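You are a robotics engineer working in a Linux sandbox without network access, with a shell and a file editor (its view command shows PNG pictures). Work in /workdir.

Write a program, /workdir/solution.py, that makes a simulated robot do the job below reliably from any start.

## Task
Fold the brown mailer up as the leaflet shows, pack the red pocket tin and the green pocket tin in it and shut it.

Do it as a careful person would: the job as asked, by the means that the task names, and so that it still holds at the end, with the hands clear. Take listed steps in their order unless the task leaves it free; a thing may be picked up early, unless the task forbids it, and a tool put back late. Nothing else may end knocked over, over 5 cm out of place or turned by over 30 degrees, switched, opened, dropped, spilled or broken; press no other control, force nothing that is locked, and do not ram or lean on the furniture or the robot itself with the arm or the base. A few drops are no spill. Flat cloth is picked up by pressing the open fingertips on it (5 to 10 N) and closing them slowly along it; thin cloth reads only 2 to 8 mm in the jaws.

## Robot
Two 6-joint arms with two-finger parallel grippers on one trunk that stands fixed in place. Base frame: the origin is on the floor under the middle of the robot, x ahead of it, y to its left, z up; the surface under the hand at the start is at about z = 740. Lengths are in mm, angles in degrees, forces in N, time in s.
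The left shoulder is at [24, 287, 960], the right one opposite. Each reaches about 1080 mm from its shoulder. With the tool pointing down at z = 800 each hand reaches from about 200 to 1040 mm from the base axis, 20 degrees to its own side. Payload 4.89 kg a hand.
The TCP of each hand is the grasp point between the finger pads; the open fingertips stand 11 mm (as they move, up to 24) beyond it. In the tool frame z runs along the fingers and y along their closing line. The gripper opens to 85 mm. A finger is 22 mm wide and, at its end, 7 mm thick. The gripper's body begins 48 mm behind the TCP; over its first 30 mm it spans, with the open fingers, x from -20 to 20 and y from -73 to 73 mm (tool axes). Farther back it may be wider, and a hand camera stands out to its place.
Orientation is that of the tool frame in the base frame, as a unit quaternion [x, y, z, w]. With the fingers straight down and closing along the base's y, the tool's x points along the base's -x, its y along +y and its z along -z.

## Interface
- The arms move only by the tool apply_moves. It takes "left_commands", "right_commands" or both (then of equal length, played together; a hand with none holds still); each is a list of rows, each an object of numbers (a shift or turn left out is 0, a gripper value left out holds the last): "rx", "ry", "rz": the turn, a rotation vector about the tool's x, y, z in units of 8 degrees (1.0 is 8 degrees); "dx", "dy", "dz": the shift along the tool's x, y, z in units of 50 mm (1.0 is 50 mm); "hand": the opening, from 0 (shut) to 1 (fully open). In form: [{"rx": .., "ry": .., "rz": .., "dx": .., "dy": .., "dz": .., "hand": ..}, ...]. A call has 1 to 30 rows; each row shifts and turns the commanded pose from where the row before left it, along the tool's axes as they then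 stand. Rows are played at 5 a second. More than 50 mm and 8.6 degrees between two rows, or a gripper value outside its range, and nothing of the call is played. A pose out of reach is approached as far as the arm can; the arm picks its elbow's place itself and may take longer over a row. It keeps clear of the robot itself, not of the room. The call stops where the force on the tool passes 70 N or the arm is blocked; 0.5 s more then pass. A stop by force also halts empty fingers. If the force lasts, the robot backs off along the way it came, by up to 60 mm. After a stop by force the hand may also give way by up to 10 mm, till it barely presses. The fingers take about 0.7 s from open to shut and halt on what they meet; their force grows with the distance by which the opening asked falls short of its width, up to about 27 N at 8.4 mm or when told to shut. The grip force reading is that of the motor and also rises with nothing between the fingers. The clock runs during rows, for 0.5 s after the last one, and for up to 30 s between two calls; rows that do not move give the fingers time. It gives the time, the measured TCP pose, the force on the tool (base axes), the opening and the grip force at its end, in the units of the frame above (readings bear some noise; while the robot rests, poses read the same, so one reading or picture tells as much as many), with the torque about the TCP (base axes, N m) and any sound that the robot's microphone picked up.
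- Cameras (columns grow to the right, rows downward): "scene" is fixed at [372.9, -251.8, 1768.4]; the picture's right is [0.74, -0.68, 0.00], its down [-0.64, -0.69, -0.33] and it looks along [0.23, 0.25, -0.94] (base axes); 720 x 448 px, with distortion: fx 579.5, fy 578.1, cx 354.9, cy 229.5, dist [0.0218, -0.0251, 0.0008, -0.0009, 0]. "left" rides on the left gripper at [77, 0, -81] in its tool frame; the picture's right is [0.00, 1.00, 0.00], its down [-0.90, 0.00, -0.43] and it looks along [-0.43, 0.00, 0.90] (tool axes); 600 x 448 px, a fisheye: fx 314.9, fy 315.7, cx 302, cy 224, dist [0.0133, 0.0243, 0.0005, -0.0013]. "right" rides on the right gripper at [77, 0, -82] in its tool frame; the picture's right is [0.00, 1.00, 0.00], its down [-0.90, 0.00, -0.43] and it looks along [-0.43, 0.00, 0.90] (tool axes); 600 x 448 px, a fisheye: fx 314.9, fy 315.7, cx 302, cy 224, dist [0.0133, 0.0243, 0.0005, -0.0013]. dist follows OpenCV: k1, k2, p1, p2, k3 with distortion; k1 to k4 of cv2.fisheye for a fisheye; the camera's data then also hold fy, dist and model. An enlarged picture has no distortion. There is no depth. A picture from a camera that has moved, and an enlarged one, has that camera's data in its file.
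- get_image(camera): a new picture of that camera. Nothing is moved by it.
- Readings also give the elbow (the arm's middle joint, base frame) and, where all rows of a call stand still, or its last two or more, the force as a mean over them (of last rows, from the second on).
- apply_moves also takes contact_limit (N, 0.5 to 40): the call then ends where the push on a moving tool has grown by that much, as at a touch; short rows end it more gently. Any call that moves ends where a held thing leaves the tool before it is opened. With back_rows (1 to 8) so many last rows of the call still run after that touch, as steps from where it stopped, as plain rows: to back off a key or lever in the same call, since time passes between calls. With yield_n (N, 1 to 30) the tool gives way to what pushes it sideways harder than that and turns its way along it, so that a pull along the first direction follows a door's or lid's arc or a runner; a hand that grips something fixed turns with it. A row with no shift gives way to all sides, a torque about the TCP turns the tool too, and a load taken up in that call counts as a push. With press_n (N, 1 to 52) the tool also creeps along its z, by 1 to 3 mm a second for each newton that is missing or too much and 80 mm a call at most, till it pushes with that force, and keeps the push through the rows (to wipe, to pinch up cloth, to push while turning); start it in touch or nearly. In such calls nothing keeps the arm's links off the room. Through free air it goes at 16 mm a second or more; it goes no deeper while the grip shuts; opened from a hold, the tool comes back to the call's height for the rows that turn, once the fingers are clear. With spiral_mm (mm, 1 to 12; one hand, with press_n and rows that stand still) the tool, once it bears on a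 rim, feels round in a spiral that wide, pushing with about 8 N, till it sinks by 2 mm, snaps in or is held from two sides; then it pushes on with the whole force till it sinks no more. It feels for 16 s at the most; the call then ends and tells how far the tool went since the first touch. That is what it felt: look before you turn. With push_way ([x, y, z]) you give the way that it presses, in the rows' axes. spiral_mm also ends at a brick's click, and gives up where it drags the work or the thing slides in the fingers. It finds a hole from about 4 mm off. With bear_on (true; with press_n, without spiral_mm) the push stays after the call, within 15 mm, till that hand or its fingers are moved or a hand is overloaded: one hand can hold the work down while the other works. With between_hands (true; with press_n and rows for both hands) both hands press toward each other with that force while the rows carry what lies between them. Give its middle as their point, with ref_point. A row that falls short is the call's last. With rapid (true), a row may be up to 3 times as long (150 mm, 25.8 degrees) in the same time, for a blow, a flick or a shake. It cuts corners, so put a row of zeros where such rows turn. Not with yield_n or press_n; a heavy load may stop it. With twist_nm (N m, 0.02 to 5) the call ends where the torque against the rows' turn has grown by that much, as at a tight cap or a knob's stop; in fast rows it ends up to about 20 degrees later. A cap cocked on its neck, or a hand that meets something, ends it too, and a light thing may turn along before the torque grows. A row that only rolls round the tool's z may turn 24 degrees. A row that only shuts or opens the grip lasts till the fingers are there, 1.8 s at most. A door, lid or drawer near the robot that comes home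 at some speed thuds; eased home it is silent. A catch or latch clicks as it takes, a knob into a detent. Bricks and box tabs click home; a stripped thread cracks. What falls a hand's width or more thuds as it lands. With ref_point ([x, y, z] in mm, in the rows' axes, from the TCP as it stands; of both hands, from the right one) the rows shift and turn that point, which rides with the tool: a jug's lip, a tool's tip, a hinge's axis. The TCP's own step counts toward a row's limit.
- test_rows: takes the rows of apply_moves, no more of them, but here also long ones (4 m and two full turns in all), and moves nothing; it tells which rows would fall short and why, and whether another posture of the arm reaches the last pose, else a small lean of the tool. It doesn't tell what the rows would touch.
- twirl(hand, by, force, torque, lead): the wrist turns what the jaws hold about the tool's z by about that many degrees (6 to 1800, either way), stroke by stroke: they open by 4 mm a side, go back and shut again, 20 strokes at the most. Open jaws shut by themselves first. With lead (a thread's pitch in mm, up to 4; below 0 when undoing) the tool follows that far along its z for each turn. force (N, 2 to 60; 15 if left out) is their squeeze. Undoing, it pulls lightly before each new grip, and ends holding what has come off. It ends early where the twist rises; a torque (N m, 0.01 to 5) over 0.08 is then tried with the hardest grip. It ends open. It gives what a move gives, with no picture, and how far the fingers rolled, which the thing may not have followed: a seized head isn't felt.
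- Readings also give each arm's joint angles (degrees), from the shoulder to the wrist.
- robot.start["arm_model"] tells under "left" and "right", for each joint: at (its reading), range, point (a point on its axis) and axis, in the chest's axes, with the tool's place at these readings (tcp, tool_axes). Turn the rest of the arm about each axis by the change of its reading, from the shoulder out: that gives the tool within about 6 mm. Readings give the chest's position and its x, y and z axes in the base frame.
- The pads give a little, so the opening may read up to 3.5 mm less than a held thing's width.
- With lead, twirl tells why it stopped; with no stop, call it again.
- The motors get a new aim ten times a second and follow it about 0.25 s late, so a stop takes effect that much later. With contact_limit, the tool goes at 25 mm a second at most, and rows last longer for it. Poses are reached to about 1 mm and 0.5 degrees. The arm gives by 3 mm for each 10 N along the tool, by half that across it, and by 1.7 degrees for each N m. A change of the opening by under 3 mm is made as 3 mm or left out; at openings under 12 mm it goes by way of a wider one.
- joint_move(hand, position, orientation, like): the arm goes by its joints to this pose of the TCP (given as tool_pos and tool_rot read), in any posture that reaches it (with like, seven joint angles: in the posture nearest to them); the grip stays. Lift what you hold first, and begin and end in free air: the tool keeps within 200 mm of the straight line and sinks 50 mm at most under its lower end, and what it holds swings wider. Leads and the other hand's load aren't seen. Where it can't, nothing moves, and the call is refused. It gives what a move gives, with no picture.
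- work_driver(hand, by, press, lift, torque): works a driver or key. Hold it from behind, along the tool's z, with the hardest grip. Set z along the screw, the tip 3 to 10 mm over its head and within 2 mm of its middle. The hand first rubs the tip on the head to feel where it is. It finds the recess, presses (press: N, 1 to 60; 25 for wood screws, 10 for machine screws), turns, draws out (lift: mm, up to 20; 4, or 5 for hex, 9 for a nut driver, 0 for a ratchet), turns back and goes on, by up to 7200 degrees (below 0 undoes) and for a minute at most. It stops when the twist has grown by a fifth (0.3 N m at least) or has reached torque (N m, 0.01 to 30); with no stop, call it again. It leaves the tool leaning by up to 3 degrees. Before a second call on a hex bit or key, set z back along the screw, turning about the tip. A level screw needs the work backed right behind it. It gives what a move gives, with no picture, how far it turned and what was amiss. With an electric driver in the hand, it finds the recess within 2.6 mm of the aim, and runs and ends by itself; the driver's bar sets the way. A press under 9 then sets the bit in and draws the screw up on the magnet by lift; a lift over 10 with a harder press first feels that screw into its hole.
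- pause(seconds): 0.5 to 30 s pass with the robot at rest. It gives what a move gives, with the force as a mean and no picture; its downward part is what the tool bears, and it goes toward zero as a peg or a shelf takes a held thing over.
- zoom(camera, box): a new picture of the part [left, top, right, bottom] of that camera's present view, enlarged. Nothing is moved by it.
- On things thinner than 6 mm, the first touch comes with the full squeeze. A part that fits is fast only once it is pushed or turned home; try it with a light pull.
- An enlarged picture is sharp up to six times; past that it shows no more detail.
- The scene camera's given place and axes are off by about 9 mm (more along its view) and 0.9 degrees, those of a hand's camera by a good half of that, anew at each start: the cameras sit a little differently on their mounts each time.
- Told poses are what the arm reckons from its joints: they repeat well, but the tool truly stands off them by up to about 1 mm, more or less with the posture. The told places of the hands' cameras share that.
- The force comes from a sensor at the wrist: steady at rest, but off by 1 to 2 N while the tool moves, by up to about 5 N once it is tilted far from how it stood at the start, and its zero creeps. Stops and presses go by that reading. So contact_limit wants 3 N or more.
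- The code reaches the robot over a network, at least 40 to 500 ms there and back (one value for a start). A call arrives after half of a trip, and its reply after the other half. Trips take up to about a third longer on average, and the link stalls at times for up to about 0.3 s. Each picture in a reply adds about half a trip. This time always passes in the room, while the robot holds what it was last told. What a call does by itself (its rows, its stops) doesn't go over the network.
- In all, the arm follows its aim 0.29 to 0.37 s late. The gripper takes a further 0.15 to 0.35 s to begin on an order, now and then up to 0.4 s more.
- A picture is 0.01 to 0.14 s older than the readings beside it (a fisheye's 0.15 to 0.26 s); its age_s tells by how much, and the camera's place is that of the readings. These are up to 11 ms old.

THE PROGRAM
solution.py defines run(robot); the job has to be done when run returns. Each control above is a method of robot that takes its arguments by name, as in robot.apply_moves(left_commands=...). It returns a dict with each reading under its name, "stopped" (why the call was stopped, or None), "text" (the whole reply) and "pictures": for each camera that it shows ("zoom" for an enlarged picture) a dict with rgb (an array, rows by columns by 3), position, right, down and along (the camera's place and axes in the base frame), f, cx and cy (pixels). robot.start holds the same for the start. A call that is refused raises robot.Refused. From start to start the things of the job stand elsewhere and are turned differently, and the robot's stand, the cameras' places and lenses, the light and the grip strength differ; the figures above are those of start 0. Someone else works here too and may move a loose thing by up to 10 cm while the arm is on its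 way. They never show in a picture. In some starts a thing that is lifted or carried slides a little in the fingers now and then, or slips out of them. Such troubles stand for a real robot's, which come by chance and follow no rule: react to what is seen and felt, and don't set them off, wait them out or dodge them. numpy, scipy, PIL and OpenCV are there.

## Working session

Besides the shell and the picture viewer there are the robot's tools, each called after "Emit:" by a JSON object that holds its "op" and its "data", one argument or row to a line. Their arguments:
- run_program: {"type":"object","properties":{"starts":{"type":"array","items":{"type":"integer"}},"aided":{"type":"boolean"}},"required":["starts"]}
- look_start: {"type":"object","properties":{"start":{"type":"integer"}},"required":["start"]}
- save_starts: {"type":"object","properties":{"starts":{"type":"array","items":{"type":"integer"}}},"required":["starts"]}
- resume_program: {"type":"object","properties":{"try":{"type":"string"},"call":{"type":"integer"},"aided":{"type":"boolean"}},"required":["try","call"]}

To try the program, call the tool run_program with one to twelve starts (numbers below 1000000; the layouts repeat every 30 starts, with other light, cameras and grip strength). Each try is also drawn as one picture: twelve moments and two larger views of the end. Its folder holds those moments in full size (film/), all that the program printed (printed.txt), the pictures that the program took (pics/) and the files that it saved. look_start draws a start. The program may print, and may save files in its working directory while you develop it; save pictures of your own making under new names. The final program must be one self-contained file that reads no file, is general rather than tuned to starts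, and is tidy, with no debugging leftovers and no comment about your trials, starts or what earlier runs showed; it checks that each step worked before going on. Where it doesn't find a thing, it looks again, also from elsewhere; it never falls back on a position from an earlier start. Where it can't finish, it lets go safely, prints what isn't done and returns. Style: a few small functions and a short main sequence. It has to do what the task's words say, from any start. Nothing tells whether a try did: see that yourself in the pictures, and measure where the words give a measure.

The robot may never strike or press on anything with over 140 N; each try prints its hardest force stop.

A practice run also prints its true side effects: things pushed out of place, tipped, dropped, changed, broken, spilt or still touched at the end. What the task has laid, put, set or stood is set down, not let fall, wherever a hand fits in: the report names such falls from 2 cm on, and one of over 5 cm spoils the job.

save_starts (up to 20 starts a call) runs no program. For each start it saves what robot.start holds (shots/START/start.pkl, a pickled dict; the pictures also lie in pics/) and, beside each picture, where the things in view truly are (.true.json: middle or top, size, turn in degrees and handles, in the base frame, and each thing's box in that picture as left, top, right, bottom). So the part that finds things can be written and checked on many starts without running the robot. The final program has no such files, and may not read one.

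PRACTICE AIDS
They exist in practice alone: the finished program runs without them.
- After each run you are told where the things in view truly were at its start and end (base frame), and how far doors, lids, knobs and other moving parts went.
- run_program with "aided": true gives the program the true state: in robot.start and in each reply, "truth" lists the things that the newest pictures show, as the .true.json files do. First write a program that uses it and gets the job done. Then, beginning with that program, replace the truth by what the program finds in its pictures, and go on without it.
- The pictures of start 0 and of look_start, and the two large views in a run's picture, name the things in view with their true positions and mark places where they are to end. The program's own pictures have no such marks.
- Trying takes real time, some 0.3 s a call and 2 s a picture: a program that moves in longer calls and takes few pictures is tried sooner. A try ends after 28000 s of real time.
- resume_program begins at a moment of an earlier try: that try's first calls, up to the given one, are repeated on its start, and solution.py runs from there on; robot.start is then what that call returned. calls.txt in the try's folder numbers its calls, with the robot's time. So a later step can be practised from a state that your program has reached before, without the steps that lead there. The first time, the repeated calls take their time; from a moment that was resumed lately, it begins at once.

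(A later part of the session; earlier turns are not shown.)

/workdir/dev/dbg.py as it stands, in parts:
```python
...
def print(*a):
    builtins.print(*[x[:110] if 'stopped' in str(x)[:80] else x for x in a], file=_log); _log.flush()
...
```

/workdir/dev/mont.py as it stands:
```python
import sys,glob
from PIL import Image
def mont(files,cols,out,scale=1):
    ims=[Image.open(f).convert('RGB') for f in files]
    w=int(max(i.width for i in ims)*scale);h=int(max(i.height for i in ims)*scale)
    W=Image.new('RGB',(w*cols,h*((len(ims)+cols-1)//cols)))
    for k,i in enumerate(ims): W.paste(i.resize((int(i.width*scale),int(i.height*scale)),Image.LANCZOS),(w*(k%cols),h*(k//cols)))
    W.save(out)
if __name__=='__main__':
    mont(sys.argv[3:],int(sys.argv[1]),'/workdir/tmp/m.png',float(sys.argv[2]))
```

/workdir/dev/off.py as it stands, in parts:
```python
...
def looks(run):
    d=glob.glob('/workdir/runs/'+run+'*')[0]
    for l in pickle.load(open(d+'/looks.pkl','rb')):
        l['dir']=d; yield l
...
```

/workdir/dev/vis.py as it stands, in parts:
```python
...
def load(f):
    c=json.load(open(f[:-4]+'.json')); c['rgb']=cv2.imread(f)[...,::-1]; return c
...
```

```bash
cd /workdir; cat dev/src/10_base.py dev/src/20_model.py dev/src/30_sight.py
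```

```text
"""Folds a flat roll-end mailer, packs two pocket tins in it and shuts it.

Mailer axes: u to the right, v toward the lid, w up, from the middle of the base panel.
A pose is (position, rotation, opening). Lengths are in mm, angles in degrees.
"""
import contextlib
import copy
import itertools
import re

import cv2
import numpy as np
from scipy.linalg import block_diag
from scipy.ndimage import map_coordinates
from scipy.spatial.transform import Rotation

TABLE = 740.0
CARD = 2.8
TIN, TIN_HEIGHT = 27.0, 18.0
HAND = {-1: "left", 1: "right"}
SIDES = (1, -1)
STATIONS = 3
FACING = -90.0  # the mailer's yaw with its front wall toward the robot


class Setback(Exception):
    """A move went wrong; the step may be tried again."""


class Unfinished(Exception):
    """A step could not be done."""


# ---------------------------------------------------------------- geometry

def vec(*parts):
    return np.array(parts, float)


def unit(v):
    return np.asarray(v, float) / np.linalg.norm(v)


def sin(degrees):
    return np.sin(np.radians(degrees))


def cos(degrees):
    return np.cos(np.radians(degrees))


def turn(axis, degrees):
    return cv2.Rodrigues(unit(axis) * np.radians(degrees))[0]


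def wrap(degrees):
    return (degrees + 180) % 360 - 180


def steps(first, last, step):
    return np.linspace(first, last, int(np.ceil(abs(last - first) / step)) + 1)


U, V, W = np.eye(3)


def tool(lean_u=0, lean_v=0, camera=-V):
    """Tool axes, pointing down, with the wrist leaning over by the two angles."""
    z = -unit([np.tan(np.radians(lean_u)), np.tan(np.radians(lean_v)), 1])
    x = unit(camera - z * (camera @ z))
    return np.column_stack([x, np.cross(z, x), z])


def finger_length(opening):
    """How far the fingertips stand beyond the TCP."""
    return np.sqrt(57.5 ** 2 - (opening / 2 - 5.7) ** 2) - 33.0


def tips_at(point, axes, opening=0.0):
    """The pose that has the middle between the fingertips at a point."""
    return point - axes[:, 2] * finger_length(opening), axes, opening


def shifted(pose, by, opening=None):
    return pose[0] + by, pose[1], pose[2] if opening is None else opening


def drawn_back(pose, distance, opening=None):
    return shifted(pose, -distance * pose[1][:, 2], opening)


def swung(pose, pivot, axis, degrees):
    rotation = turn(axis, degrees)
    return pivot + rotation @ (pose[0] - pivot), rotation @ pose[1], pose[2]


# ---------------------------------------------------------------- the arms

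class Arms:
    """Plays lists of poses (base frame) on the hands, keyed by side: -1 left, 1 right."""

    def __init__(self, robot):
        self.robot = robot
        self.reading, self.clicks = robot.start, 0
        self.aim = {side: self.pose(side) for side in SIDES}

    def read(self, side, name):
        return np.array(self.reading[f"{HAND[side]}_{name}"], float)

    def pose(self, side):
        axes = Rotation.from_quat(self.read(side, "tool_rot")).as_matrix()
        return self.read(side, "tool_pos"), axes, min(85.0, float(self.read(side, "grip_width")))

    def path(self, side, poses, step):
        """The poses, with as many between them as the limits of a row ask for."""
        path, (place, axes, _) = [], self.aim[side]
        for to_place, to_axes, opening in poses:
            rotation = Rotation.from_matrix(axes.T @ to_axes).as_rotvec()
            count = int(np.ceil(max(1, np.linalg.norm(to_place - place) / step, np.linalg.norm(rotation) / 0.145)))
            for share in np.arange(1, count + 1) / count:
                path.append((place + share * (to_place - place),
                             axes @ Rotation.from_rotvec(share * rotation).as_matrix(), opening))
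            place, axes = to_place, to_axes
        return path

    def row(self, side, pose):
        place, axes, _ = self.aim[side]
        shift = axes.T @ (pose[0] - place) / 50
        rotation = np.degrees(Rotation.from_matrix(axes.T @ pose[1]).as_rotvec()) / 8
        self.aim[side] = pose
        return dict(zip(("dx", "dy", "dz", "rx", "ry", "rz", "hand"), map(float, [*shift, *rotation, np.clip(pose[2] / 85, 0, 1)])))

    def move(self, ways, step=45, **limits):
        """Moves the hands together. Returns why they stopped early, or None."""
        paths = {side: self.path(side, poses, step) for side, poses in ways.items()}
        held = dict(self.aim)
        count, first = max(map(len, paths.values())), 0
        while first < count:
            last = min(count, first + 30)
            rows = {HAND[side] + "_commands": [self.row(side, path[min(i, len(path) - 1)]) for i in range(first, last)]
                    for side, path in paths.items()}
            self.reading = self.robot.apply_moves(**rows, **limits)
            self.clicks += "click" in str(self.reading.get("heard"))
            why = self.reading["stopped"] or next((key for key in self.reading if "out of reach" in key), None)
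            if why:
                self.aim = {side: (*self.pose(side)[:2], self.aim[side][2]) for side in SIDES}
                if "left the tool" not in why:
                    return why
                last = first + int(re.search(r"row (\d+)", why).group(1))
                paths = {side: [pose] * count for side, pose in held.items()} | paths
            first = last
        return None

    def realign(self, side, pose):
        """Rows are relative, so their errors add up; a move by the joints makes the aim exact again."""
        with contextlib.suppress(self.robot.Refused):
            self.reading = self.robot.joint_move(hand=HAND[side], position=pose[0].tolist(),
                                                 orientation=Rotation.from_matrix(pose[1]).as_quat().tolist(),
                                                 like=self.read(side, "joint angles").tolist())
            self.aim[side] = (*(self.pose(side) if self.reading["stopped"] else pose)[:2], self.aim[side][2])


# ---------------------------------------------------------------- the mailer

def mirrored(half):
    return half + [(-u, v) for u, v in half[::-1]]


def blank():
    """Panel: (parent, a point of its crease, the crease's axis, outline when flat)."""
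    ear = [(85, 54.3), (128, 54.3), (132.4, 59), (132.4, 96.8), (107.8, 111.2), (85, 112.8)]
    wing = [(77, 117.3), (85.5, 118.2), (95.2, 122), (103.8, 127.5), (114.5, 137.5), (122.7, 147.4),
            (131, 159.3), (131, 188), (77, 208.2)]
    panels = {
        "base": (None, (0, 0), (0, 0), mirrored([(88.3, -51.5), (88.3, 51.5)])),
        "front": ("base", (0, -51.5), (0, -1),
                  mirrored([(4, -104.5), (9, -108.5), (11, -114.8), (85, -114.8), (85, -51.5)])),
        "back": ("base", (0, 51.5), (0, 1), mirrored([(85, 51.5), (85, 114.3)])),
        "lid": ("back", (0, 114.3), (0, 1), mirrored([(77.5, 114.3), (77.5, 214)])),
        "tuck": ("lid", (0, 214), (0, 1),
                 mirrored([(72.5, 214), (72.5, 248), (71, 256.8), (65.5, 265), (58, 269.7), (51, 271)])),
    }
    for side in SIDES:
        for name, parent, crease, outline in (
                ("front ear", "front", 85, [(u, -v) for u, v in ear]),
                ("back ear", "back", 85, ear),
                ("wing", "lid", 77, wing),
                ("outer", "base", 88.3, [(88.3, -51.5), (94, -53.3), (151.3, -53.3), (151.3, 53.3), (94, 53.3), (88.3, 51.5)]),
                ("top", ("outer", side), 151.3, [(151.3, -49.2), (158.2, -48.9), (158.2, 48.9), (151.3, 49.2)]),
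                ("inner", ("top", side), 158.2, [(158.2, -48.9), (219.4, -46), (219.4, -8), (222.3, -8),
                                                 (222.3, 8), (219.4, 8), (219.4, 46), (158.2, 48.9)])):
            panels[name, side] = (parent, (side * crease, 0), (side, 0), [(side * u, v) for u, v in outline])
    return {name: (parent, vec(*point, 0), np.cross([*way, 0], W), np.array(outline, float))
            for name, (parent, point, way, outline) in panels.items()}


PANELS = blank()


class Mailer:
    """Where the mailer lies and how far each of its creases is folded."""

    def __init__(self, x, y, yaw, folds=None):
        self.x, self.y, self.yaw = x, y, yaw
        self.folds = {name: 0.0 for name in PANELS if name != "base"} | (folds or {})

    def folded(self, folds):
        return Mailer(self.x, self.y, self.yaw, self.folds | folds)

    @property
    def flat(self):
        return not any(self.folds.values())

    @property
    def axes(self):
        return turn(W, self.yaw)

    @property
    def origin(self):
        return vec(self.x, self.y, TABLE + CARD / 2)

    def placed(self, pose):
        """A pose in the mailer's axes, told in the base frame."""
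        return self.origin + self.axes @ pose[0], self.axes @ pose[1], pose[2]

    def local(self, pose):
        return self.axes.T @ (pose[0] - self.origin), self.axes.T @ pose[1], pose[2]

    def squared(self, pose):
        """A pose meant for a mailer that faces the robot, told in the axes of this one."""
        return swung(pose, np.zeros(3), W, FACING - self.yaw)

    def frames(self, folds=None):
        """For each panel, the rotation and shift that take its flat outline to where it stands."""
        folds, frames = self.folds | (folds or {}), {"base": (np.eye(3), np.zeros(3))}
        for name, (parent, point, crease, _) in PANELS.items():
            if parent:
                (axes, shift), fold = frames[parent], turn(crease, folds[name])
                frames[name] = axes @ fold, shift + axes @ (point - fold @ point)
        return frames

    def panels(self):
        """The same in the base frame, as two arrays."""
        axes, shifts = map(np.array, zip(*self.frames().values()))
        return self.axes @ axes, self.origin + shifts @ self.axes.T

    def outside(self, name, u, v, folds=None):
        """A point of a panel's outer face (given as on the flat blank) and the face's normal."""
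        axes, shift = self.frames(folds)[name]
        return shift + axes @ vec(u, v, -CARD / 2), -axes[:, 2]


# ---------------------------------------------------------------- sight

def outline_samples():
    """Points along the panels' outlines: the panel's number, the place on the flat blank, the way out."""
    samples = []
    for number, (*_, outline) in enumerate(PANELS.values()):
        sense = np.sign(cv2.contourArea(np.float32(outline), True))
        for start, run in zip(outline, np.roll(outline, -1, 0) - outline):
            count = round(np.linalg.norm(run) / 7)
            samples += [(number, *(start + run * (i + 0.5) / count), 0, *unit([run[1], -run[0], 0]) * sense)
                        for i in range(count)]
    samples = np.array(samples)
    return samples[:, 0].astype(int), samples[:, 1:4], samples[:, 4:]


def panel_map():
    """The number of the panel at each millimetre of the flat blank, counted from (-300, -300)."""
    numbers = np.full((600, 600), 255, np.uint8)
    for number, (*_, outline) in enumerate(PANELS.values()):
        cv2.fillPoly(numbers, [np.int32(np.round(outline + 300))], number)
    return numbers


EDGE_PANEL, EDGE_POINT, EDGE_OUT = outline_samples()
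PANEL_MAP = panel_map()


class View:
    """A hand camera's picture, with its colours measured against the table's."""

    def __init__(self, picture, error):
        self.camera, self.error = picture, error
        self.eye = np.array(picture["position"])
        self.axes = np.column_stack([picture[name] for name in ("right", "down", "along")])
        rgb = cv2.GaussianBlur(np.float32(picture["rgb"]), (0, 0), 0.7)
        gripper = (rgb.max(2) < 70) & (np.arange(len(rgb))[:, None] > 0.55 * len(rgb))
        self.known = 1 - cv2.dilate(np.float32(gripper), np.ones((11, 11)))
        chroma = -np.diff(np.log(rgb + 4), axis=2)
        lit = chroma[rgb.min(2) > 50]
        chroma -= np.median(lit[lit[:, 0] < np.percentile(lit[:, 0], 40)], axis=0)
        self.red, self.yellow = np.float32(chroma.transpose(2, 0, 1)).copy()
        self.light = np.log(rgb.mean(2) + 4)
        self.warm = np.minimum(self.red + 0.55 * self.yellow, 0.45)
        card = (self.warm > 0.25) & (abs(self.yellow - 0.1 - 0.25 * self.red) < 0.2)
        self.card = cv2.GaussianBlur(np.float32(card), (0, 0), 1)

    def corrected(self, error):
        view = copy.copy(self)
        view.error = error.copy()
        return view

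    def project(self, points, error=None):
        """Pixels of points in the base frame. The error is the camera's shift and turn on its mount."""
        error = self.error if error is None else error
        local = ((points - self.eye) @ self.axes - error[:3]) @ cv2.Rodrigues(np.radians(error[3:]))[0]
        radius = np.hypot(local[..., 0], local[..., 1]) + 1e-9
        angle = np.arctan2(radius, local[..., 2])
        scale = angle * np.polyval([*self.camera["dist"][::-1], 1], angle ** 2) / radius
        return local[..., :2] * scale[..., None] * (self.camera["f"], self.camera["fy"]) + (self.camera["cx"], self.camera["cy"])

    @staticmethod
    def at(image, pixels):
        return map_coordinates(image, [pixels[..., 1], pixels[..., 0]], order=1)

    def edges(self, panels):
        """The mailer's edges that this camera can see: panel, point, pixel, way out, and whether no card is behind."""
        axes, shifts = panels
        frames = axes[EDGE_PANEL]
        out = np.einsum("nij,nj->ni", frames, EDGE_OUT)
        places = np.einsum("nij,nj->ni", frames, EDGE_POINT) + shifts[EDGE_PANEL]
        eyes, rays = np.einsum("kij,ki->kj", axes, self.eye - shifts), (places + 4 * out - self.eye) @ axes
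        far = -eyes[:, 2:] / rays[..., 2]
        hits = np.clip(eyes[:, None, :2] + far[..., None] * rays[..., :2] + 300.5, 0, 599).astype(int)
        far[PANEL_MAP[hits[..., 1], hits[..., 0]] != np.arange(len(axes))[:, None]] = np.inf
        behind = far.min(0)
        across = np.cross(np.cross(frames[:, :, 2], out), places - self.eye)
        across *= (np.sign((across * out).sum(1)) / np.linalg.norm(across, axis=1))[:, None]
        face = np.sign((across * frames[:, :, 2]).sum(1))[:, None] * CARD / 2
        places += face * frames[:, :, 2]
        pixels = self.project(places)
        ways = self.project(places + across) - pixels
        ways /= np.linalg.norm(ways, axis=1)[:, None]
        seen = (behind > 1.005) & (self.at(self.known, pixels) > 0.5)
        return EDGE_PANEL[seen], (EDGE_POINT + face * W)[seen], pixels[seen], ways[seen], np.isinf(behind[seen])

    def support(self, panels):
        """For each edge point in view, how well the picture bears it out (-1 to 1)."""
        _, _, pixels, ways, free = self.edges(panels)
        inner, outer = pixels - 3 * ways, pixels + 3 * ways
        card_in, card_out = self.at(self.card, inner), self.at(self.card, outer)
        contrast = np.minimum(abs(self.at(self.light, inner) - self.at(self.light, outer)) / 0.2, 1)
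        return np.where(free, 1.5 * card_in - card_out - 0.5, (0.9 * contrast - 0.3) * card_in - 0.7 * (1 - card_in))

    def misfit(self, panels, reach):
        """Edge points, how far along its way out the nearest clear edge lies from each, and its weight."""
        numbers, points, pixels, ways, free = self.edges(panels)
        offsets = steps(-reach, reach, 0.25)
        probes = pixels[:, None] + offsets[:, None] * ways[:, None]
        warm, light = (self.at(image, probes - ways[:, None]) - self.at(image, probes + ways[:, None])
                       for image in (self.warm, self.light))
        strength = np.where(free[:, None], warm, abs(light)) * self.at(self.card, probes - 2.5 * ways[:, None])
        best = (strength * np.exp(-(offsets / reach) ** 2)).argmax(1)
        weights = np.clip(strength[np.arange(len(best)), best] / 0.2 - 0.2, 0, 1) * np.where(free, 1, 0.3)
        return numbers, points, ways, offsets[best], weights / (1 + (3 * offsets[best] / reach) ** 2)


def support(mailer, views):
    panels = mailer.panels()
    return np.concatenate([view.support(panels) for view in views])


def search_place(mailer, views, spread):
    """Tries the mailer's shape at all places and turns about where it was."""
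    axes, shifts = Mailer(0, 0, 0, mailer.folds).panels()
    shape = (np.einsum("nij,nj->ni", axes[EDGE_PANEL], EDGE_POINT - 6 * EDGE_OUT) + shifts[EDGE_PANEL])[::4]
    grid = np.mgrid[-spread:spread:12, -spread:spread:12, :1].reshape(3, -1).T + (mailer.x, mailer.y, 0)
    found = []
    for yaw in range(0, 360, 6) if mailer.flat else mailer.yaw + steps(-36, 36, 6):
        points = grid[:, None] + shape @ turn(W, yaw).T
        cover = sum(view.at(view.card + 0.4 * (1 - view.known), view.project(points)).sum(1) for view in views)
        found.append((cover.max(), *grid[cover.argmax(), :2], yaw))
    return [Mailer(*place, mailer.folds) for _, *place in sorted(found)[-5:]]


def search_folds(mailer, views, names):
    """Tries each named crease through its range, and takes a new angle where the pictures clearly favour it."""
    for name in names:
        if name[0] in ("top", "inner"):
            continue
        if name[0] == "outer":
            side = name[1]
            trials = [{name: fold, ("top", side): bend, ("inner", side): bend}
                      for fold, bend in [(90, 90), *itertools.product(steps(0, 70, 5), steps(0, 70, 10))]]
        else:
            trials = [{name: fold} for fold in (steps(-9, 99, 3) if name in ("back", "front", "lid") else steps(-25, 125, 5))]
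        options = [mailer] + [mailer.folded(folds) for folds in trials]
        mailer = max(options, key=lambda option: support(option, views).sum() + 6 * (option is options[0]))
    return mailer


def refine(mailer, views, certainty, loose):
    """Fits the place, the loose creases and the two cameras' errors to the edges; tells how sure the errors then are."""
    start = np.array([*views[0].error, *views[1].error, mailer.x, mailer.y, mailer.yaw, *map(mailer.folds.get, loose)])
    prior = block_diag(certainty, np.diag([1e-4] * 3 + [0.05] * len(loose)))

    def mailer_of(state):
        return Mailer(*state[12:15], mailer.folds | dict(zip(loose, state[15:])))

    state = start.copy()
    for reach in (7, 5, 4, 3, 3) if loose else (12, 9, 6, 4, 3, 3):
        nudged = np.vstack([state, state + 0.01 * np.eye(len(state))])
        shapes = [mailer_of(other).panels() for other in nudged]
        normal, pull = prior.copy(), prior @ (start - state)
        for view, part in zip(views, (slice(0, 6), slice(6, 12))):
            numbers, points, ways, offsets, weights = view.corrected(state[part]).misfit(shapes[0], reach)
            pixels = np.array([view.project(np.einsum("nij,nj->ni", axes[numbers], points) + shifts[numbers], other[part])
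                               for other, (axes, shifts) in zip(nudged, shapes)])
            slopes = ((pixels[1:] - pixels[0]) * ways).sum(2) / 0.01
            normal += slopes * weights @ slopes.T
            pull += slopes @ (weights * offsets)
        state += np.linalg.solve(normal, pull)
    return mailer_of(state), state[:12].reshape(2, 6), np.linalg.inv(np.linalg.inv(normal)[:12, :12])


def find_edge(views):
    """The x of the table's near edge, where the floor's grey gives way to the table's colour."""
    points = np.mgrid[250:700:2, -450:450:10, TABLE:TABLE + 1].transpose(1, 2, 3, 0)[:, :, 0]
    rise = 0
    for view in views:
        pixels = view.project(points)
        table = view.at(np.float32(np.hypot(view.red, view.yellow) < 0.1), pixels)
        clear = view.at(view.known * (1 - view.card), pixels)
        rise += ((table[8:] - table[:-8]) * clear[8:] * clear[:-8]).sum(1)
    rise = np.convolve(rise, np.ones(7) / 7, "same")
    return points[rise.argmax() + 4, 0, 0] if rise.max() > 15 else None


def find_tin(views, colour, floor, middle, spread):
    """The place of the tin that stands on that floor: a round outline with its colour inside. None if it isn't seen."""
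    ring = np.array([(cos(angle), sin(angle), 0) for angle in range(0, 360, 15)])
    masks = [view.known * np.float32(view.red > 0.62 + view.yellow.clip(0) / 2 if colour == "red" else view.red < -0.14)
             for view in views]

    def tint(places):
        points = places[:, None] + np.vstack([ring[::2] * 24 - 6 * W, ring[::3] * 14])
        return np.array([view.at(mask, view.project(points)).mean(1) for view, mask in zip(views, masks)])

    def outline(view, places):
        sight = (view.eye - places)[:, None]
        foot = places[:, None] - TIN_HEIGHT * W * ((sight * ring).sum(2, keepdims=True) > TIN)
        blur = np.maximum(1.5, np.linalg.norm(sight, axis=2, keepdims=True) / 200)
        inner, outer = (view.project(foot + ring * (TIN + way * blur)) for way in (-1, 1))
        change = np.hypot(*(view.at(image, inner) - view.at(image, outer) for image in (view.red, view.light)))
        return (np.tanh(change / 0.3) * view.at(view.known, inner) * view.at(view.known, outer)).mean(1)

    def match(places):
        return (np.minimum(tint(places) + 0.5, 1) * [outline(view, places) for view in views]).sum(0)

    def around(place, x, y, step):
        return np.mgrid[-x:x:step, -y:y:step, :1].reshape(3, -1).T + (*place[:2], floor + TIN_HEIGHT)

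    places = around(middle, *spread, 8)
    for reach, step, best in ((4, 2, 60), (3, 0.5, 1)):
        places = places[tint(places).max(0) > 0.25]
        if not len(places):
            return None
        places = np.vstack([around(place, reach, reach, step) for place in places[match(places).argsort()[-best:]]])
    scores = match(places)
    return places[scores.argmax(), :2] if scores.max() > 0.45 else None
```

```bash
cd /workdir; cat dev/src/40_paths.py; cat dev/dbg.py; cat dev/b.sh dev/f.sh; ls runs | tail -8
```

```text
# ---------------------------------------------------------------- paths, in the mailer's axes

# Points on the edges of the shut fingers, in the tool's axes, from the middle of their tips.
FINGERS = np.array([(x * wide, y * thick, -up) for x in (1, -1) for y in (1, 0, -1)
                    for wide, thick, low in ((11, 4.4, 0), (11, 7, 3.5), (7.5, 12, 6.3))
                    for up in np.arange(low, 42)])


def against(mailer, name, u, v, folds, axes, fingers=FINGERS):
    """The pose in which the shut fingers touch a panel's outer face, their tips over the point (u, v)."""
    frame, shift = mailer.frames(folds)[name]
    points, outline = vec(u, v, 0) + fingers @ axes.T @ frame, PANELS[name][3]
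    over = np.all((points[:, :2] >= outline.min(0)) & (points[:, :2] <= outline.max(0)), axis=1)
    return tips_at(shift + frame @ vec(u, v, -CARD / 2 - points[over, 2].max()), axes)


def resting(u, v, w, axes):
    """The pose in which the shut fingers rest on a level face of the card."""
    return tips_at(vec(u, v, w + CARD / 2 - (FINGERS @ axes[2]).min()), axes)


def pinch_pose(side, fold):
    """Takes the front wall from above, near one end."""
    return swung(tips_at(vec(side * 42, -51.5, 36), tool(side * 25, 0, side * U)), vec(0, -51.5, 0), U, 90 - fold)


def front_wall_path(mailer, first, last):
    """The right hand takes the front wall's edge on its flank, then pushes it over with the tips."""
    return [against(mailer, "front", 25, np.interp(fold, (0, 60, 120), (-118, -105, -97)), {"front": fold}, tool(0, -28))
            for fold in steps(first, last, 7)]


def back_wall_path(mailer, first, last):
    """The right hand swings the lid up by the tuck flap, then slides down to push on the back wall itself."""
    def on(name, u, v, fold):
        axes = tool(np.interp(fold, (60, 120), (60, 35)), np.interp(fold, (70, 120), (0, 22)), W)
        return against(mailer, name, u, v, {"back": fold, "lid": min(5, fold / 3)}, axes)

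    path = [on("tuck", 60, 242, fold) for fold in steps(first, min(last, 122), 5)]
    if last > 122:
        path += [on("lid", u, v, 122) for u, v in zip(np.linspace(50, 15, 5), np.linspace(205, 122, 5))]
        path += [on("back", 10, 100, fold) for fold in steps(122, last, 6)]
    return path


def ear_path(mailer, name, first, last):
    end = -1 if name[0] == "front ear" else 1
    axes = tool(name[1] * 55, -8)
    return [against(mailer, name, name[1] * 121, end * 76, {name: fold}, axes) for fold in steps(first, last, 12)]


def side_raise_path(mailer, side, first):
    """Takes the side flap's end on the fingers' back and stands it up against the walls."""
    return [against(mailer, ("inner", side), side * 200, -12,
                    {("outer", side): fold, ("top", side): fold / 12, ("inner", side): fold / 12},
                    tool(side * np.interp(fold, (30, 90), (45, 15)), -8))
            for fold in steps(first, 90, 7)]


def side_roll_path(mailer, side):
    """One open finger rolls the inner wall over and down."""
    axes, opening = tool(0, -8), 46
    finger = FINGERS[side * (FINGERS @ axes[0]) <= 0]
    over = [against(mailer, ("inner", side), side * np.interp(fold, (15, 90), (202, 197)), -10,
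                    {("outer", side): 90, ("top", side): fold / 2, ("inner", side): fold / 2}, axes, finger)
            for fold in steps(15, 90, 12)]
    tips = [pose[0] + axes[:, 2] * finger_length(0) for pose in over] + [vec(side * 46, -10, w) for w in steps(60, 28, 8)]
    return [tips_at(point + U * side * opening / 2, axes, opening) for point in tips]


def side_clamp_path(side):
    """The jaws close on the double wall, the inner finger low down on it."""
    return [tips_at(vec(side * min(85, 91 - gap / 2), -10, np.interp(gap, (0, 22, 32, 46), (15, 12, 15, 26))), tool(0, -8), gap)
            for gap in (*steps(46, 14, 3.3), 0)]


def gripping(mailer, name, u, v, way, camera, folds=None):
    """The pose that pinches a panel, the tips at (u, v) and the fingers along a way (as on the flat blank)."""
    frame, shift = mailer.frames(folds)[name]
    z = frame @ unit([*way, 0])
    x = np.cross(frame[:, 2], z)
    x *= np.sign(x @ camera)
    return tips_at(shift + frame @ vec(u, v, 0), np.column_stack([x, np.cross(z, x), z]))


def fold_over_path(mailer, name, u, v, axes, depth, gap, folds=None):
    """One finger swings a flap over its crease at (u, v); the other comes down behind and the jaws close to a gap."""
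    parent, _, axis, _ = PANELS[name]
    frame, shift = mailer.frames(folds)[parent]
    crease, out, inward, reach, opening = shift + frame @ vec(u, v, 0), frame @ np.cross(W, axis), frame[:, 2], 41, 47
    pad = [(reach * cos(fold), reach * sin(fold) - 13 * cos(fold), opening) for fold in steps(-6, 90, 12)]
    pad += [(-down, reach, opening) for down in steps(0, depth, 9)[1:]]
    pad += [(-depth, width - 2.5, width) for width in steps(reach + 2, max(gap, 13), 5)]
    path = [tips_at(crease + out * along + inward * (across - width / 2), axes, width) for along, across, width in pad]
    return path + [shifted(path[-1], -inward * (path[-1][2] - max(gap, 6)) / 3, gap)]


def side_wall_pose(side):
    return tips_at(vec(side * 85, -8, 46), tool(0, -40))


def tuck_pose(mailer, fold):
    """The right hand pinches the tuck flap from the side."""
    return gripping(mailer, "tuck", 52, 246, (-1, 0), mailer.frames({"tuck": fold})["tuck"][0][:, 1], {"tuck": fold})


def tin_pose(u, v, floor, heading, opening=0.0):
    """Holds a tin by its sides. The hand leans toward the heading, counted from the front."""
    return tips_at(vec(u, v, floor + 4), turn(W, heading) @ tool(0, -15), opening)


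def lid_path(mailer, first, last):
    return [against(mailer, "lid", 10, 196, {"lid": fold}, tool(np.interp(fold, (0, 60), (55, 25)), np.interp(fold, (0, 60), (25, 0)), U))
            for fold in steps(first, last, 8)]


def roof_pose(mailer, lid, tuck):
    """The open fingertips astride the tuck crease: one on the lid, one on the flap."""
    folds = {"lid": lid, "tuck": tuck}
    on_lid, on_tuck = mailer.outside("lid", 0, 184, folds)[0], mailer.outside("tuck", 0, 250, folds)[0]
    across = unit(on_tuck - on_lid)
    return tips_at((on_lid + on_tuck) / 2, np.column_stack([U, across, np.cross(U, across)]), np.linalg.norm(on_tuck - on_lid))


def view_pose(side, station=0):
    lean_u, lean_v, camera, distance = ((35, -22, -V, 320), (20, -5, side * U, 360), (42, -8, -V, 220))[station]
    axes = tool(side * lean_u, lean_v, camera)
    return vec(0, 20, 50) - distance * axes[:, 2], axes, 0.0


def cage_pose(blank, corner, heading, play):
    """The shut fingers upright on the table, in the corner between an ear and a side flap (base frame)."""
    axes = turn(W, heading) @ tool()
    room = 12.3 + play
    return blank.placed(tips_at(vec(*corner * (vec(132.4, 53.3) + room), 0.2 - CARD / 2), axes))


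def cage_stroke(blank, corner, edge):
    """The places through which a cage can turn the blank: fingers on the table, hands uncrossed, little room taken."""
    places = []
    for yaw in steps(blank.yaw, blank.yaw + wrap(FACING - blank.yaw), 3):
        axes = turn(W, yaw)[:2, :2]
        finger = axes @ np.multiply(corner, (145, 66))
        depth = max(abs(finger[0]) + 12, 82 - 45 * min(0, axes[0, 1]))
        if finger[1] > -52 or depth + max((outline @ axes[0]).max() for *_, outline in PANELS.values()) > 388:
            break
        places.append(Mailer(edge + depth, 0, yaw))
    return places


# ================= development layer
import builtins, pickle, time, traceback
np.set_printoptions(precision=1, suppress=True, linewidth=200)
_states = {}; _looks = []
_log = open('log.txt', 'w')
def print(*a):
    builtins.print(*[x[:110] if 'stopped' in str(x)[:80] else x for x in a], file=_log); _log.flush()
def _key(n):
    n = n.replace('brown mailer ', ''); s = {'left': -1, 'right': 1}.get(n.split()[0])
    if s: n = n.split(' ', 1)[1]
    n = {'front wall': 'front', 'back wall': 'back', 'wall top': 'top', 'outer wall': 'outer', 'inner wall': 'inner', 'lid wing': 'wing', 'tuck flap': 'tuck'}.get(n, n)
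    return (n, s) if s else n
def _nm(k): return k[:2] if isinstance(k, str) else ''.join(w[0] for w in k[0].split()).upper() + 'lr'[k[1] > 0] if ' ' in k[0] else k[0][0] + 'LR'[k[1] > 0]
class Spy:
    def __init__(s, robot):
        s._r = robot; s.start = robot.start; s.Refused = robot.Refused; s.truth = {}; s.n = 0; s.t = 0; s.note(robot.start); s.full = open('full.txt', 'w')
    def note(s, r):
        s.t = r.get('time_s', s.t)
        for t in r.get('truth') or []:
            k = _key(t['name']); old = s.truth.get(k)
            if old and k in ('brown mailer', 'red pocket tin', 'green pocket tin') and t['centre'][2] < 760 and np.linalg.norm(np.subtract(old['centre'], t['centre'])) > 14 and 'bench' in s.__dict__:
                if min(s.bench.arms.pose(h)[0][2] for h in SIDES) > 830: print('  #%d JUMP' % s.n, k, old['centre'], t['centre'], old['yaw'], t['yaw'], 'seen #%d' % old['at'])
            s.truth[k] = dict(t, at=s.n)
    def __getattr__(s, name):
        f = getattr(s._r, name)
        def call(*a, **k):
            r = f(*a, **k); s.n += 1; b = s.bench
            if name == 'apply_moves': b.arms.reading = r
            s.note(r)
            if name == 'joint_move' and r['stopped']: print('  #%d JM' % s.n, r['stopped'][:80])
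            if name == 'apply_moves':
                if r['stopped']: print('  #%d STOP' % s.n, r['stopped'][:75]); builtins.print('   ', r['stopped'], file=s.full)
                odd = {k: v for k, v in r.items() if k not in ('stopped', 'text', 'time_s', 'truth', 'pictures', 'stops so far', 'chest position', 'chest axes') and not any(k.endswith(e) for e in ('tool_pos', 'tool_rot', 'contact_force', 'moment', 'grip_width', 'grip_force', 'joint angles', 'elbow', 'z of', 'mean force', 'mean moment'))}
                if odd and not r['stopped']: print('  #%d' % s.n, str(odd)[:200])
                fn = [x.name for x in traceback.extract_stack() if x.name not in ('call', 'move', 'go', '<lambda>', '_look', '<listcomp>')][-1]
                builtins.print(line(b, fn), file=s.full); s.full.flush()
            return r
        return call
    def mailer(s):
        t = s.truth['brown mailer']
        return Mailer(t['centre'][0], t['centre'][1], t['yaw'], {k: v['now'] for k, v in s.truth.items() if 'now' in v})
def _v(v): return '[%d %d %d]' % tuple(np.round(v))
def line(b, tag=''):
    s = b.robot; t = s.truth.get('brown mailer'); out = ''
    if t: out = '%s y%s t%s ' % (t['centre'], t['yaw'], t['tilt']) + ' '.join('%s%s%.0f' % (_nm(k), '=' if v['at'] == s.n else '?', v['now']) for k, v in s.truth.items() if 'now' in v and abs(v['now']) > 1.5)
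    F = ' '.join('%s%s e%s w%.0f' % ('LR'[h > 0], _v(b.mailer.axes.T @ b.arms.read(h, 'contact_force')), _v(b.pose(h)[0] - b.aim(h)[0]), b.arms.pose(h)[2]) for h in (-1, 1))
    return '#%d %s | %s | %s' % (s.n, tag, out.replace('.0', '').replace(', ', ' '), F)
def tell(b, tag=''): print(line(b, tag))
def shot(b, r=190, at=(0, 20, 60)):
    if not hasattr(b, '_sc'):
        b._sc = (b.robot.start.get('pictures') or {}).get('scene') or b.robot.get_image(camera='scene')['pictures']['scene']
    c = b._sc; d = b.mailer.origin + b.mailer.axes @ vec(*at) - c['position']; z = d @ c['along']
    x, y, h = c['cx'] + c['f'] * (d @ c['right']) / z, c['cy'] + c['f'] * (d @ c['down']) / z, c['f'] * r / z
    return b.robot.zoom(camera='scene', box=[int(max(0, x - 1.3 * h)), int(max(0, y - h)), int(min(719, x + 1.3 * h)), int(min(447, y + h))])
def trace(b, ways, every=3, **kw):
    n = max(map(len, ways.values()))
    for i in range(0, n, every): b.move({s: p[i:i + every] or p[-1:] for s, p in ways.items()}, **kw)
def _snap(b):
    d = {k: copy.deepcopy(v) for k, v in b.__dict__.items() if k not in ('robot', 'arms', 'mailer', '_sc', 'seen', '_last')}
    m = b.mailer; return dict(n=b.robot.n, aim=dict(b.arms.aim), clicks=b.arms.clicks, truth=dict(b.robot.truth), mailer=(m.x, m.y, m.yaw, dict(m.folds)), more=d)
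def _keep(b):
    _states[b.robot.n] = _snap(b); pickle.dump(_states, open('states.pkl', 'wb'))
_views0, _look0, _in0, _tin0 = Bench.views, Bench.look, Bench.in_place, find_tin
def _views(b):
    v = b._last = _views0(b); fn = [x.name for x in traceback.extract_stack()][-2]
    _looks.append(dict(_snap(b), why=fn, cams=[{k: x for k, x in w.camera.items() if k != 'rgb'} for w in v]))
    for w, c in zip(v, 'rl'): cv2.imwrite('v%d%s.png' % (b.robot.n, c), np.ascontiguousarray(w.camera['rgb'][..., ::-1]))
    pickle.dump(_looks, open('looks.pkl', 'wb')); return v
def _look(b, expected=None, station=0):
    t0 = time.process_time(); bad = ''
    try: _look0(b, expected, station); views = b.seen
    except Unfinished:
        if not (CHEAT and b.robot.truth): raise
        views = b.seen; bad = 'LOST '
    _looks[-1]['expected'] = expected; m = b.mailer; s = b.robot
    sc = support(m, [v.corrected(e) for v, e in zip(views, b.errors)]).mean()
    if s.truth:
        t = s.mailer(); fresh = {k for k, v in s.truth.items() if v['at'] >= s.n - 1 and 'now' in v}
        d = m.x - t.x, m.y - t.y, wrap(m.yaw - t.yaw); off = [k for k in fresh if abs(m.folds[k] - t.folds[k]) > (3 if k in ('front', 'back', 'lid') else 6) and (k in b.loose or m.folds[k] != 90) and (k in b.loose or abs(t.folds[k]) > 12)]
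        print('#%d %s%s s%.2f' % (s.n, bad, '+'.join(map(_nm, list(expected or {})[:1])) or 'look', sc), '[%.0f %.0f %.0f]' % (t.x, t.y, t.yaw), 'd[%.1f %.1f %.1f]' % d if max(map(abs, d)) > 1.6 else '',
              ' '.join('%s%s%.0f' % (_nm(k), '=' if k in fresh else '?', t.folds[k]) + ('(%.0f!)' % m.folds[k] if k in off else '' if k in fresh else '(%.0f)' % m.folds[k]) for k in PANELS if k in off or k in b.loose and (k in ('front', 'back') or k in (expected or {}))))
        if CHEAT and (bad or max(map(abs, d)) > 4 or any(abs(m.folds[k] - t.folds[k]) > 9 for k in off)):
            b.mailer = Mailer(t.x, t.y, t.yaw, m.folds | {k: t.folds[k] for k in fresh}); print('   (truth taken)')
    else:
        print('#%d %s s%.2f [%.0f %.0f %.0f]' % (s.n, '+'.join(map(_nm, list(expected or {})[:1])) or 'look', sc, m.x, m.y, m.yaw), ' '.join('%s=%.0f' % (_nm(k), m.folds[k]) for k in b.loose if k in ('front', 'back') or k in (expected or {})))
    _keep(b)
def _in(b):
    ok = _in0(b); sc = [support(b.mailer, [v]).mean() for v in b._last]
    builtins.print('   in place', '%.2f %.2f' % tuple(sc), file=b.robot.full)
    if not ok: print('  #%d not in place' % b.robot.n, '%.2f %.2f' % tuple(sc))
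    if CHEAT and b.robot.truth:
        t = b.robot.mailer(); return np.hypot(t.x - b.mailer.x, t.y - b.mailer.y) < 10
    return ok
def _tin(views, colour, floor, middle, spread):
    t = _B.robot.truth.get(colour + ' pocket tin'); got = _tin0(views, colour, floor, middle, spread)
    if t:
        there = (t['centre'][2] > 750.5) == (floor > TABLE); d = None if got is None else got - t['centre'][:2]
        msg = '  #%d %s %s d%s' % (_B.robot.n, colour, _v(_B.robot.mailer().local((np.array(t['centre']), np.eye(3), 0))[0]) if floor > TABLE else t['centre'], d)
        if (there if got is None else np.linalg.norm(d) > (9 if len(views) > 2 else 3) or floor > TABLE) and msg != _said[0]: print(msg)
        _said[0] = msg
    return got
_said = ['']
Bench.views, Bench.look, Bench.in_place, find_tin = _views, _look, _in, _tin
def begin(robot):
    global _B
    b = _B = Bench(Spy(robot)); b.robot.bench = b
    if STATE:
        st = pickle.loads(STATE); b.arms.aim = st['aim']; b.arms.clicks = st['clicks']; b.robot.n = st['n']; b.robot.truth = st['truth'] | b.robot.truth
        b.mailer = Mailer(*st['mailer']); b.__dict__.update(st['more'])
        b.seen = b.views()
    return b
CHEAT = False
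#!/bin/bash
# usage: b.sh [run call] < tail
cd /workdir; { cat dev/src/*.py; python3 - "$@" <<'P'
import sys,pickle,glob
a=sys.argv[1:]
if not a: print('STATE = None')
else:
    d=glob.glob('runs/'+a[0]+('' if '_' in a[0] else '_*'))[0]; f=glob.glob(d+'/**/states.pkl',recursive=True)
    st=pickle.load(open(f[0],'rb'))[int(a[1])]
    print('STATE = %r'%pickle.dumps(st))
P
cat dev/dbg.py -; } > solution.py; python3 -m py_compile solution.py
#!/bin/bash
# f.sh run from to [keep-regex of fold names]
awk -v a=$2 -v b=$3 '/^#/{n=substr($1,2)+0} n>=a&&n<=b' /workdir/runs/$1/full.txt | python3 -c "
import sys,re
k='${4:-XX}'
for l in sys.stdin:
    l=re.sub(r' (?!(?:%s)[=?])[A-Za-z]{2,3}[=?]-?\d+'%k,'',l.strip()); l=re.sub(r' e\[-?[01] -?[01] -?[01]\]','',l); l=re.sub(r'([LR])\[-?[0-2] -?[0-2] -?[0-2]\]',r'\1',l); print(l.replace(' | ',' ')[:170])"
042_start26
042_start29
042_start8
043_start13
043_start34
043_start36
043_start49
043_start8
```

```bash
cd /workdir; cat runs/043_start49/log.txt; dev/f.sh 043_start49 140 180 'ba|li|fr|FEr'; ls runs/043_start49 runs/043_start49/film
```

```text
#6 look s0.96 [550 48 -127] d[-2.4 4.3 0.2] 
#12 look s0.95 [550 48 -127]  
#18 look s0.95 [550 48 -127]  
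#24 look s0.95 [550 48 -127]  
edge 418.0
#56 look s0.95 [550 48 -127]  
#70 look s0.95 [550 48 -127]  
#83 look s0.95 [501 0 -93]  
#99 fr s0.89 [503 -1 -92]  fr=90 FEr=-23 FEl=-23
#112 look s0.89 [535 -1 -90]  fr=87
#135 ba s0.86 [532 2 -91]  fr=90(87!) ba?44(47)
#152 ba s0.71 [530 2 -92]  fr?74(72) ba?93(96) BEr=-26 BEl=-26
FAILED making out the mailer
#180 end | [562 21 742] y-96 t0 FEl=-18 fr?73 BEl?-10 BEr=-10 li=72 ba?33 FEr=61 | L[-2 -1 1] e[0 0 0] w0 R[0 1 0] e[0 0 0] w0
#140 press [532 2 741] y-91 t0 fr=90 li=4 ba=44 FEr=-23 L w0 R w0
#141 press [532 2 742] y-91 t0 fr=90 li=4 ba=44 FEr=-23 L[-1 -7 24] e[0 0 9] w0 R w0
#142 fold_back_wall [532 2 742] y-91 t0 fr=90 li=4 ba=44 FEr?-23 L[-1 -8 25] e[0 0 9] w0 R w0
#143 fold_back_wall [531 2 742] y-91 t0 fr=90 li=4 ba=136 FEr?-23 L[-1 -7 24] e[0 0 9] w0 R[0 5 3] e[0 1 2] w0
#144 fold_back_wall [530 2 741] y-91 t0 fr=90 li=4 ba=143 FEr?-23 L[-1 -6 24] e[0 0 9] w0 R[0 12 24] e[1 7 11] w0
#146 fold_back_wall [530 2 742] y-92 t0 fr=74 li=5 ba=93 FEr?-23 L[-1 -7 25] e[0 0 9] w0 R w0
#147 step_back [530 2 742] y-92 t0 fr?74 li=5 ba?93 FEr=-23 L w0 R w0
#153 press [530 2 742] y-92 t0 fr=74 li=5 ba=93 FEr=-23 L w0 R w0
in place 0.71 0.58
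#157 press [567 0 741] y-89 t0 fr=66 li=115 ba=25 FEr=-14 L[-2 0 7] e[-1 1 2] w0 R w0
#158 press [562 -2 741] y-91 t0 fr=72 li=116 ba=35 FEr=-18 L[-4 1 20] e[0 2 9] w0 R w0
#159 fold_ear [562 -2 741] y-91 t0 fr=72 li=116 ba=35 FEr=-18 L[-4 0 20] e[0 2 9] w0 R w0
#160 fold_ear [561 23 742] y-97 t0 fr=67 li=119 ba=33 FEr=110 L[-17 -2 22] e[-5 1 9] w0 R[26 1 6] e[8 1 3] w0
#162 fold_ear [562 22 741] y-97 t0 fr=73 li=119 ba=33 FEr=61 L[-10 0 21] e[-2 2 8] w0 R w0
#163 step_back [562 21 742] y-96 t0 fr=73 li=72 ba?33 FEr=61 L w0 R w0
#169 step_back [562 21 742] y-96 t0 fr=73 li=72 ba?33 FEr=61 L w0 R w0
#175 step_back [562 21 742] y-96 t0 fr?73 li=72 ba?33 FEr=61 L w0 R w0
runs/043_start49:
calls.txt
film
film.png
full.txt
log.txt
looks.pkl
pics
printed.txt
solution.py
states.pkl
v103l.png
v103r.png
v112l.png
v112r.png
v116l.png
v116r.png
v12l.png
v12r.png
v135l.png
v135r.png
v139l.png
v139r.png
v152l.png
v152r.png
v156l.png
v156r.png
v168l.png
v168r.png
v174l.png
v174r.png
v180l.png
v180r.png
v18l.png
v18r.png
v24l.png
v24r.png
v30l.png
v30r.png
v36l.png
v36r.png
v42l.png
v42r.png
v46l.png
v46r.png
v56l.png
v56r.png
v60l.png
v60r.png
v6l.png
v6r.png
v70l.png
v70r.png
v74l.png
v74r.png
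v83l.png
v83r.png
v87l.png
v87r.png
v99l.png
v99r.png

runs/043_start49/film:
00_0s.png
01_23s.png
02_45s.png
03_67s.png
04_84s.png
05_106s.png
06_133s.png
07_178s.png
08_213s.png
09_263s.png
10_331s.png
11_385s.png
```

```bash
cd /workdir; sed -n 150,160p runs/043_start49/calls.txt | cut -c1-200; cat runs/043_start49/printed.txt | head; python3 dev/mont.py 2 0.8 runs/043_start49/v152r.png runs/043_start49/v152l.png runs/043_start49/v156r.png runs/043_start49/v156l.png; python3 - <<'E'
import pickle
L=pickle.load(open('runs/043_start49/looks.pkl','rb'))
for l in L:
    if l['n'] in (152,156,168):
        t=l['truth']; print(l['n'],l['mailer'][:3],{k:round(v) for k,v in l['mailer'][3].items() if abs(v)>1}); print({k:(v.get('now',v['centre']),v['at']) for k,v in t.items() if k in('brown mailer','lid','back','front','tuck')})
E
```

```text
150 326.9 s pause
151 327.3 s get_image
152 327.8 s get_image
153 331.1 s apply_moves
154 332.4 s pause
155 332.8 s get_image
156 333.4 s get_image
157 335.8 s apply_moves
158 337.7 s apply_moves
159 339.5 s apply_moves
160 345.4 s apply_moves
152 (np.float64(531.4437206893363), np.float64(2.958642171608781), np.float64(269.1643480697906)) {'front': 87, 'back': 47, ('front ear', 1): -21, ('front ear', -1): -22}
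{'brown mailer': ([530.0, 2.0, 742.0], 152), 'front': (74.5, 146), 'lid': (4.8, 152), 'tuck': (1.1, 152), 'back': (93.0, 146)}
156 (np.float64(529.3792655677138), np.float64(3.1852304221790546), np.float64(268.35488646488454)) {'front': 72, 'back': 96, ('front ear', 1): -21, ('back ear', 1): -28, ('front ear', -1): -21, ('back ear', -1): -28}
{'brown mailer': ([530.0, 2.0, 742.0], 156), 'front': (74.5, 156), 'lid': (4.8, 156), 'tuck': (1.1, 156), 'back': (92.9, 156)}
168 (np.float64(529.3792655677138), np.float64(3.1852304221790546), np.float64(268.35488646488454)) {'front': 72, 'back': 96, ('front ear', 1): -21, ('back ear', 1): -28, ('front ear', -1): -21, ('back ear', -1): -28}
{'brown mailer': ([562.0, 21.0, 742.0], 168), 'front': (72.7, 168), 'lid': (71.6, 168), 'tuck': (1.5, 168), 'back': (33.0, 162)}
```

View /workdir/tmp/m.png

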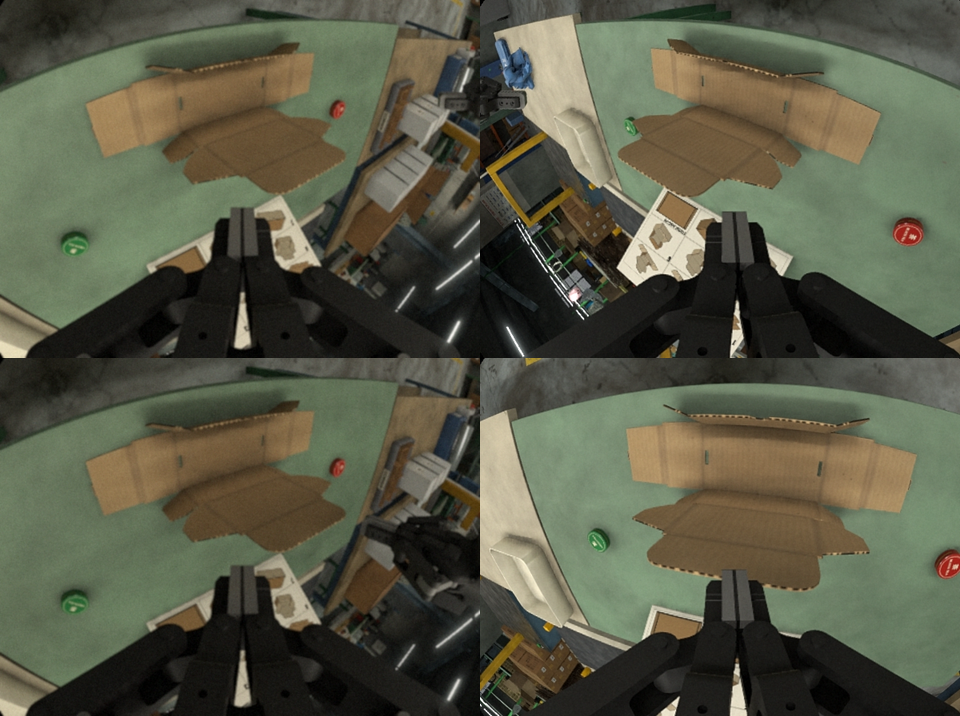

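```bash
cd /workdir; cat dev/chk.py; cat tmp/c5.py | head -30; grep -h "ba s" runs/04[123]_*/log.txt | grep BE
```

```text
import sys,glob,numpy as np,cv2
sys.path.insert(0,'/workdir/dev')
import geom
for f in sorted(glob.glob('/workdir/dev/src/*.py')): exec(compile(open(f).read(),f,'exec'))
np.set_printoptions(precision=1,suppress=True,linewidth=200)
def pan(m,folds=None):
    return {n:(R,t,PANELS[n][3]) for n,(R,t) in m.frames(folds).items()}
def nm(c): return {(a,b if isinstance(b,str) else b[0]+'LR'[b[1]>0]):v for (a,b),v in c.items()}
def rep(tag,pose,m,folds=None,other=None,near=8):
    print(tag,geom.fmt(nm(geom.clear(pose,pan(m,folds),near))),'' if other is None else '| hands %.0f'%geom.between(pose,other))
def pics(ims,cols=4):
    while len(ims)%cols: ims.append(ims[0]*0+255)
    cv2.imwrite('/workdir/tmp/m.png',np.vstack([np.hstack(ims[i:i+cols]) for i in range(0,len(ims),cols)]))
def sweep(tag,poses,m,folds,other=None,near=8):
    best={};hb=1e9
    for i,(p,F) in enumerate(zip(poses,folds)):
        for k,v in nm(geom.clear(p,pan(m,F),near)).items():
            k=(k[0].replace('padP','pad').replace('padN','pad'),k[1])
            if v<best.get(k,(99,))[0]: best[k]=(v,i)
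        if other is not None:
            hb=min(hb,geom.between(p,other))
            for k,v in nm(geom.clear(other,pan(m,F),near)).items():
                k=('H'+k[0][:3],k[1])
                if v<best.get(k,(99,))[0] and k[1] not in('base','table'): best[k]=(v,i)
    print(tag,'n=%d'%len(poses),' '.join('%s/%s:%.1f@%d'%(*k,*v) for k,v in sorted(best.items(),key=lambda x:x[1])),'' if other is None else '| hands %.0f'%hb)
exec(open('/workdir/dev/chk.py').read())
sq={n:90. for n in PANELS if n not in('base','lid','tuck') and n[0]!='wing'}
m=Mailer(0,0,-90,sq|{('wing',1):96,('wing',-1):96,'tuck':68})
axes=tool(-50,0); h=tips_at(vec(-84.5,-10,63+CARD/2)+15*axes[:,1],axes,30); print(axes[:,1])
for lid in (0,40,80,92): rep('hold lid%d'%lid,h,m,{'lid':lid,'tuck':68 if lid<90 else 88},near=12)
F=steps(-8,80,8); sweep('lower',lid_path(m,-8,80),m,[{'lid':f} for f in F],other=h,near=1)
st=[(38,68),(44,82),(47,96),(50,106),(52,114),(57,114),(62,112)]+[(l,np.interp(l,(62,68,76,96),(112,85,64,45))) for l in steps(63,96,1.2)]
sweep('roof',[roof_pose(m,*s) for s in st],m,[{'lid':min(l,91.5),'tuck':t if l<63 else np.interp(l,(63,92),(107,88))} for l,t in st],near=9)
m=Mailer(0,0,-90,sq)
for g,hd in (((-13,-2),0),((23,12),-30)):
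    for o in (54,61): rep('tin',(tin_pose(*g,CARD/2,hd)[0],tin_pose(*g,CARD/2,hd)[1],o),m,near=12)
#178 ba s0.75 [629 3 -90]  fr?79(79) ba?91(92) BEr=-23 BEl=-23
#158 ba s0.76 [586 3 -90]  fr?84(81) ba?90(91) BEr=-17 BEl=-17
#180 ba s0.73 [485 1 -91]  fr?80(80) ba?91(93) BEr=-23 BEl=-23
#153 ba s0.73 [583 4 -92]  fr?78(75) ba?92(93) BEr=-25 BEl=-25
#210 ba s0.74 [678 2 -92]  fr?84(81) ba?90(91) BEr=-18 BEl=-18
#165 ba s0.73 [536 2 -91]  fr?75(74) ba?93(94) BEr=-28 BEl=-28
#151 ba s0.71 [484 6 -88]  fr?74(73) ba?93(94) BEr=-28 BEl=-28
#205 ba s0.72 [484 3 -91]  fr?78(78) ba?92(93) BEr=-24 BEl=-24
#193 ba s0.70 [682 5 -88]  fr?76(73) ba?92(94) BEr=-26 BEl=-26
#224 ba s0.73 [630 5 -92]  fr?82(79) ba?90(92) BEr=-20 BEl=-20
#152 ba s0.71 [530 2 -92]  fr?74(72) ba?93(96) BEr=-26 BEl=-26
#151 ba s0.71 [485 6 -89]  fr?72(72) ba?94(95) BEr=-30 BEl=-30
```

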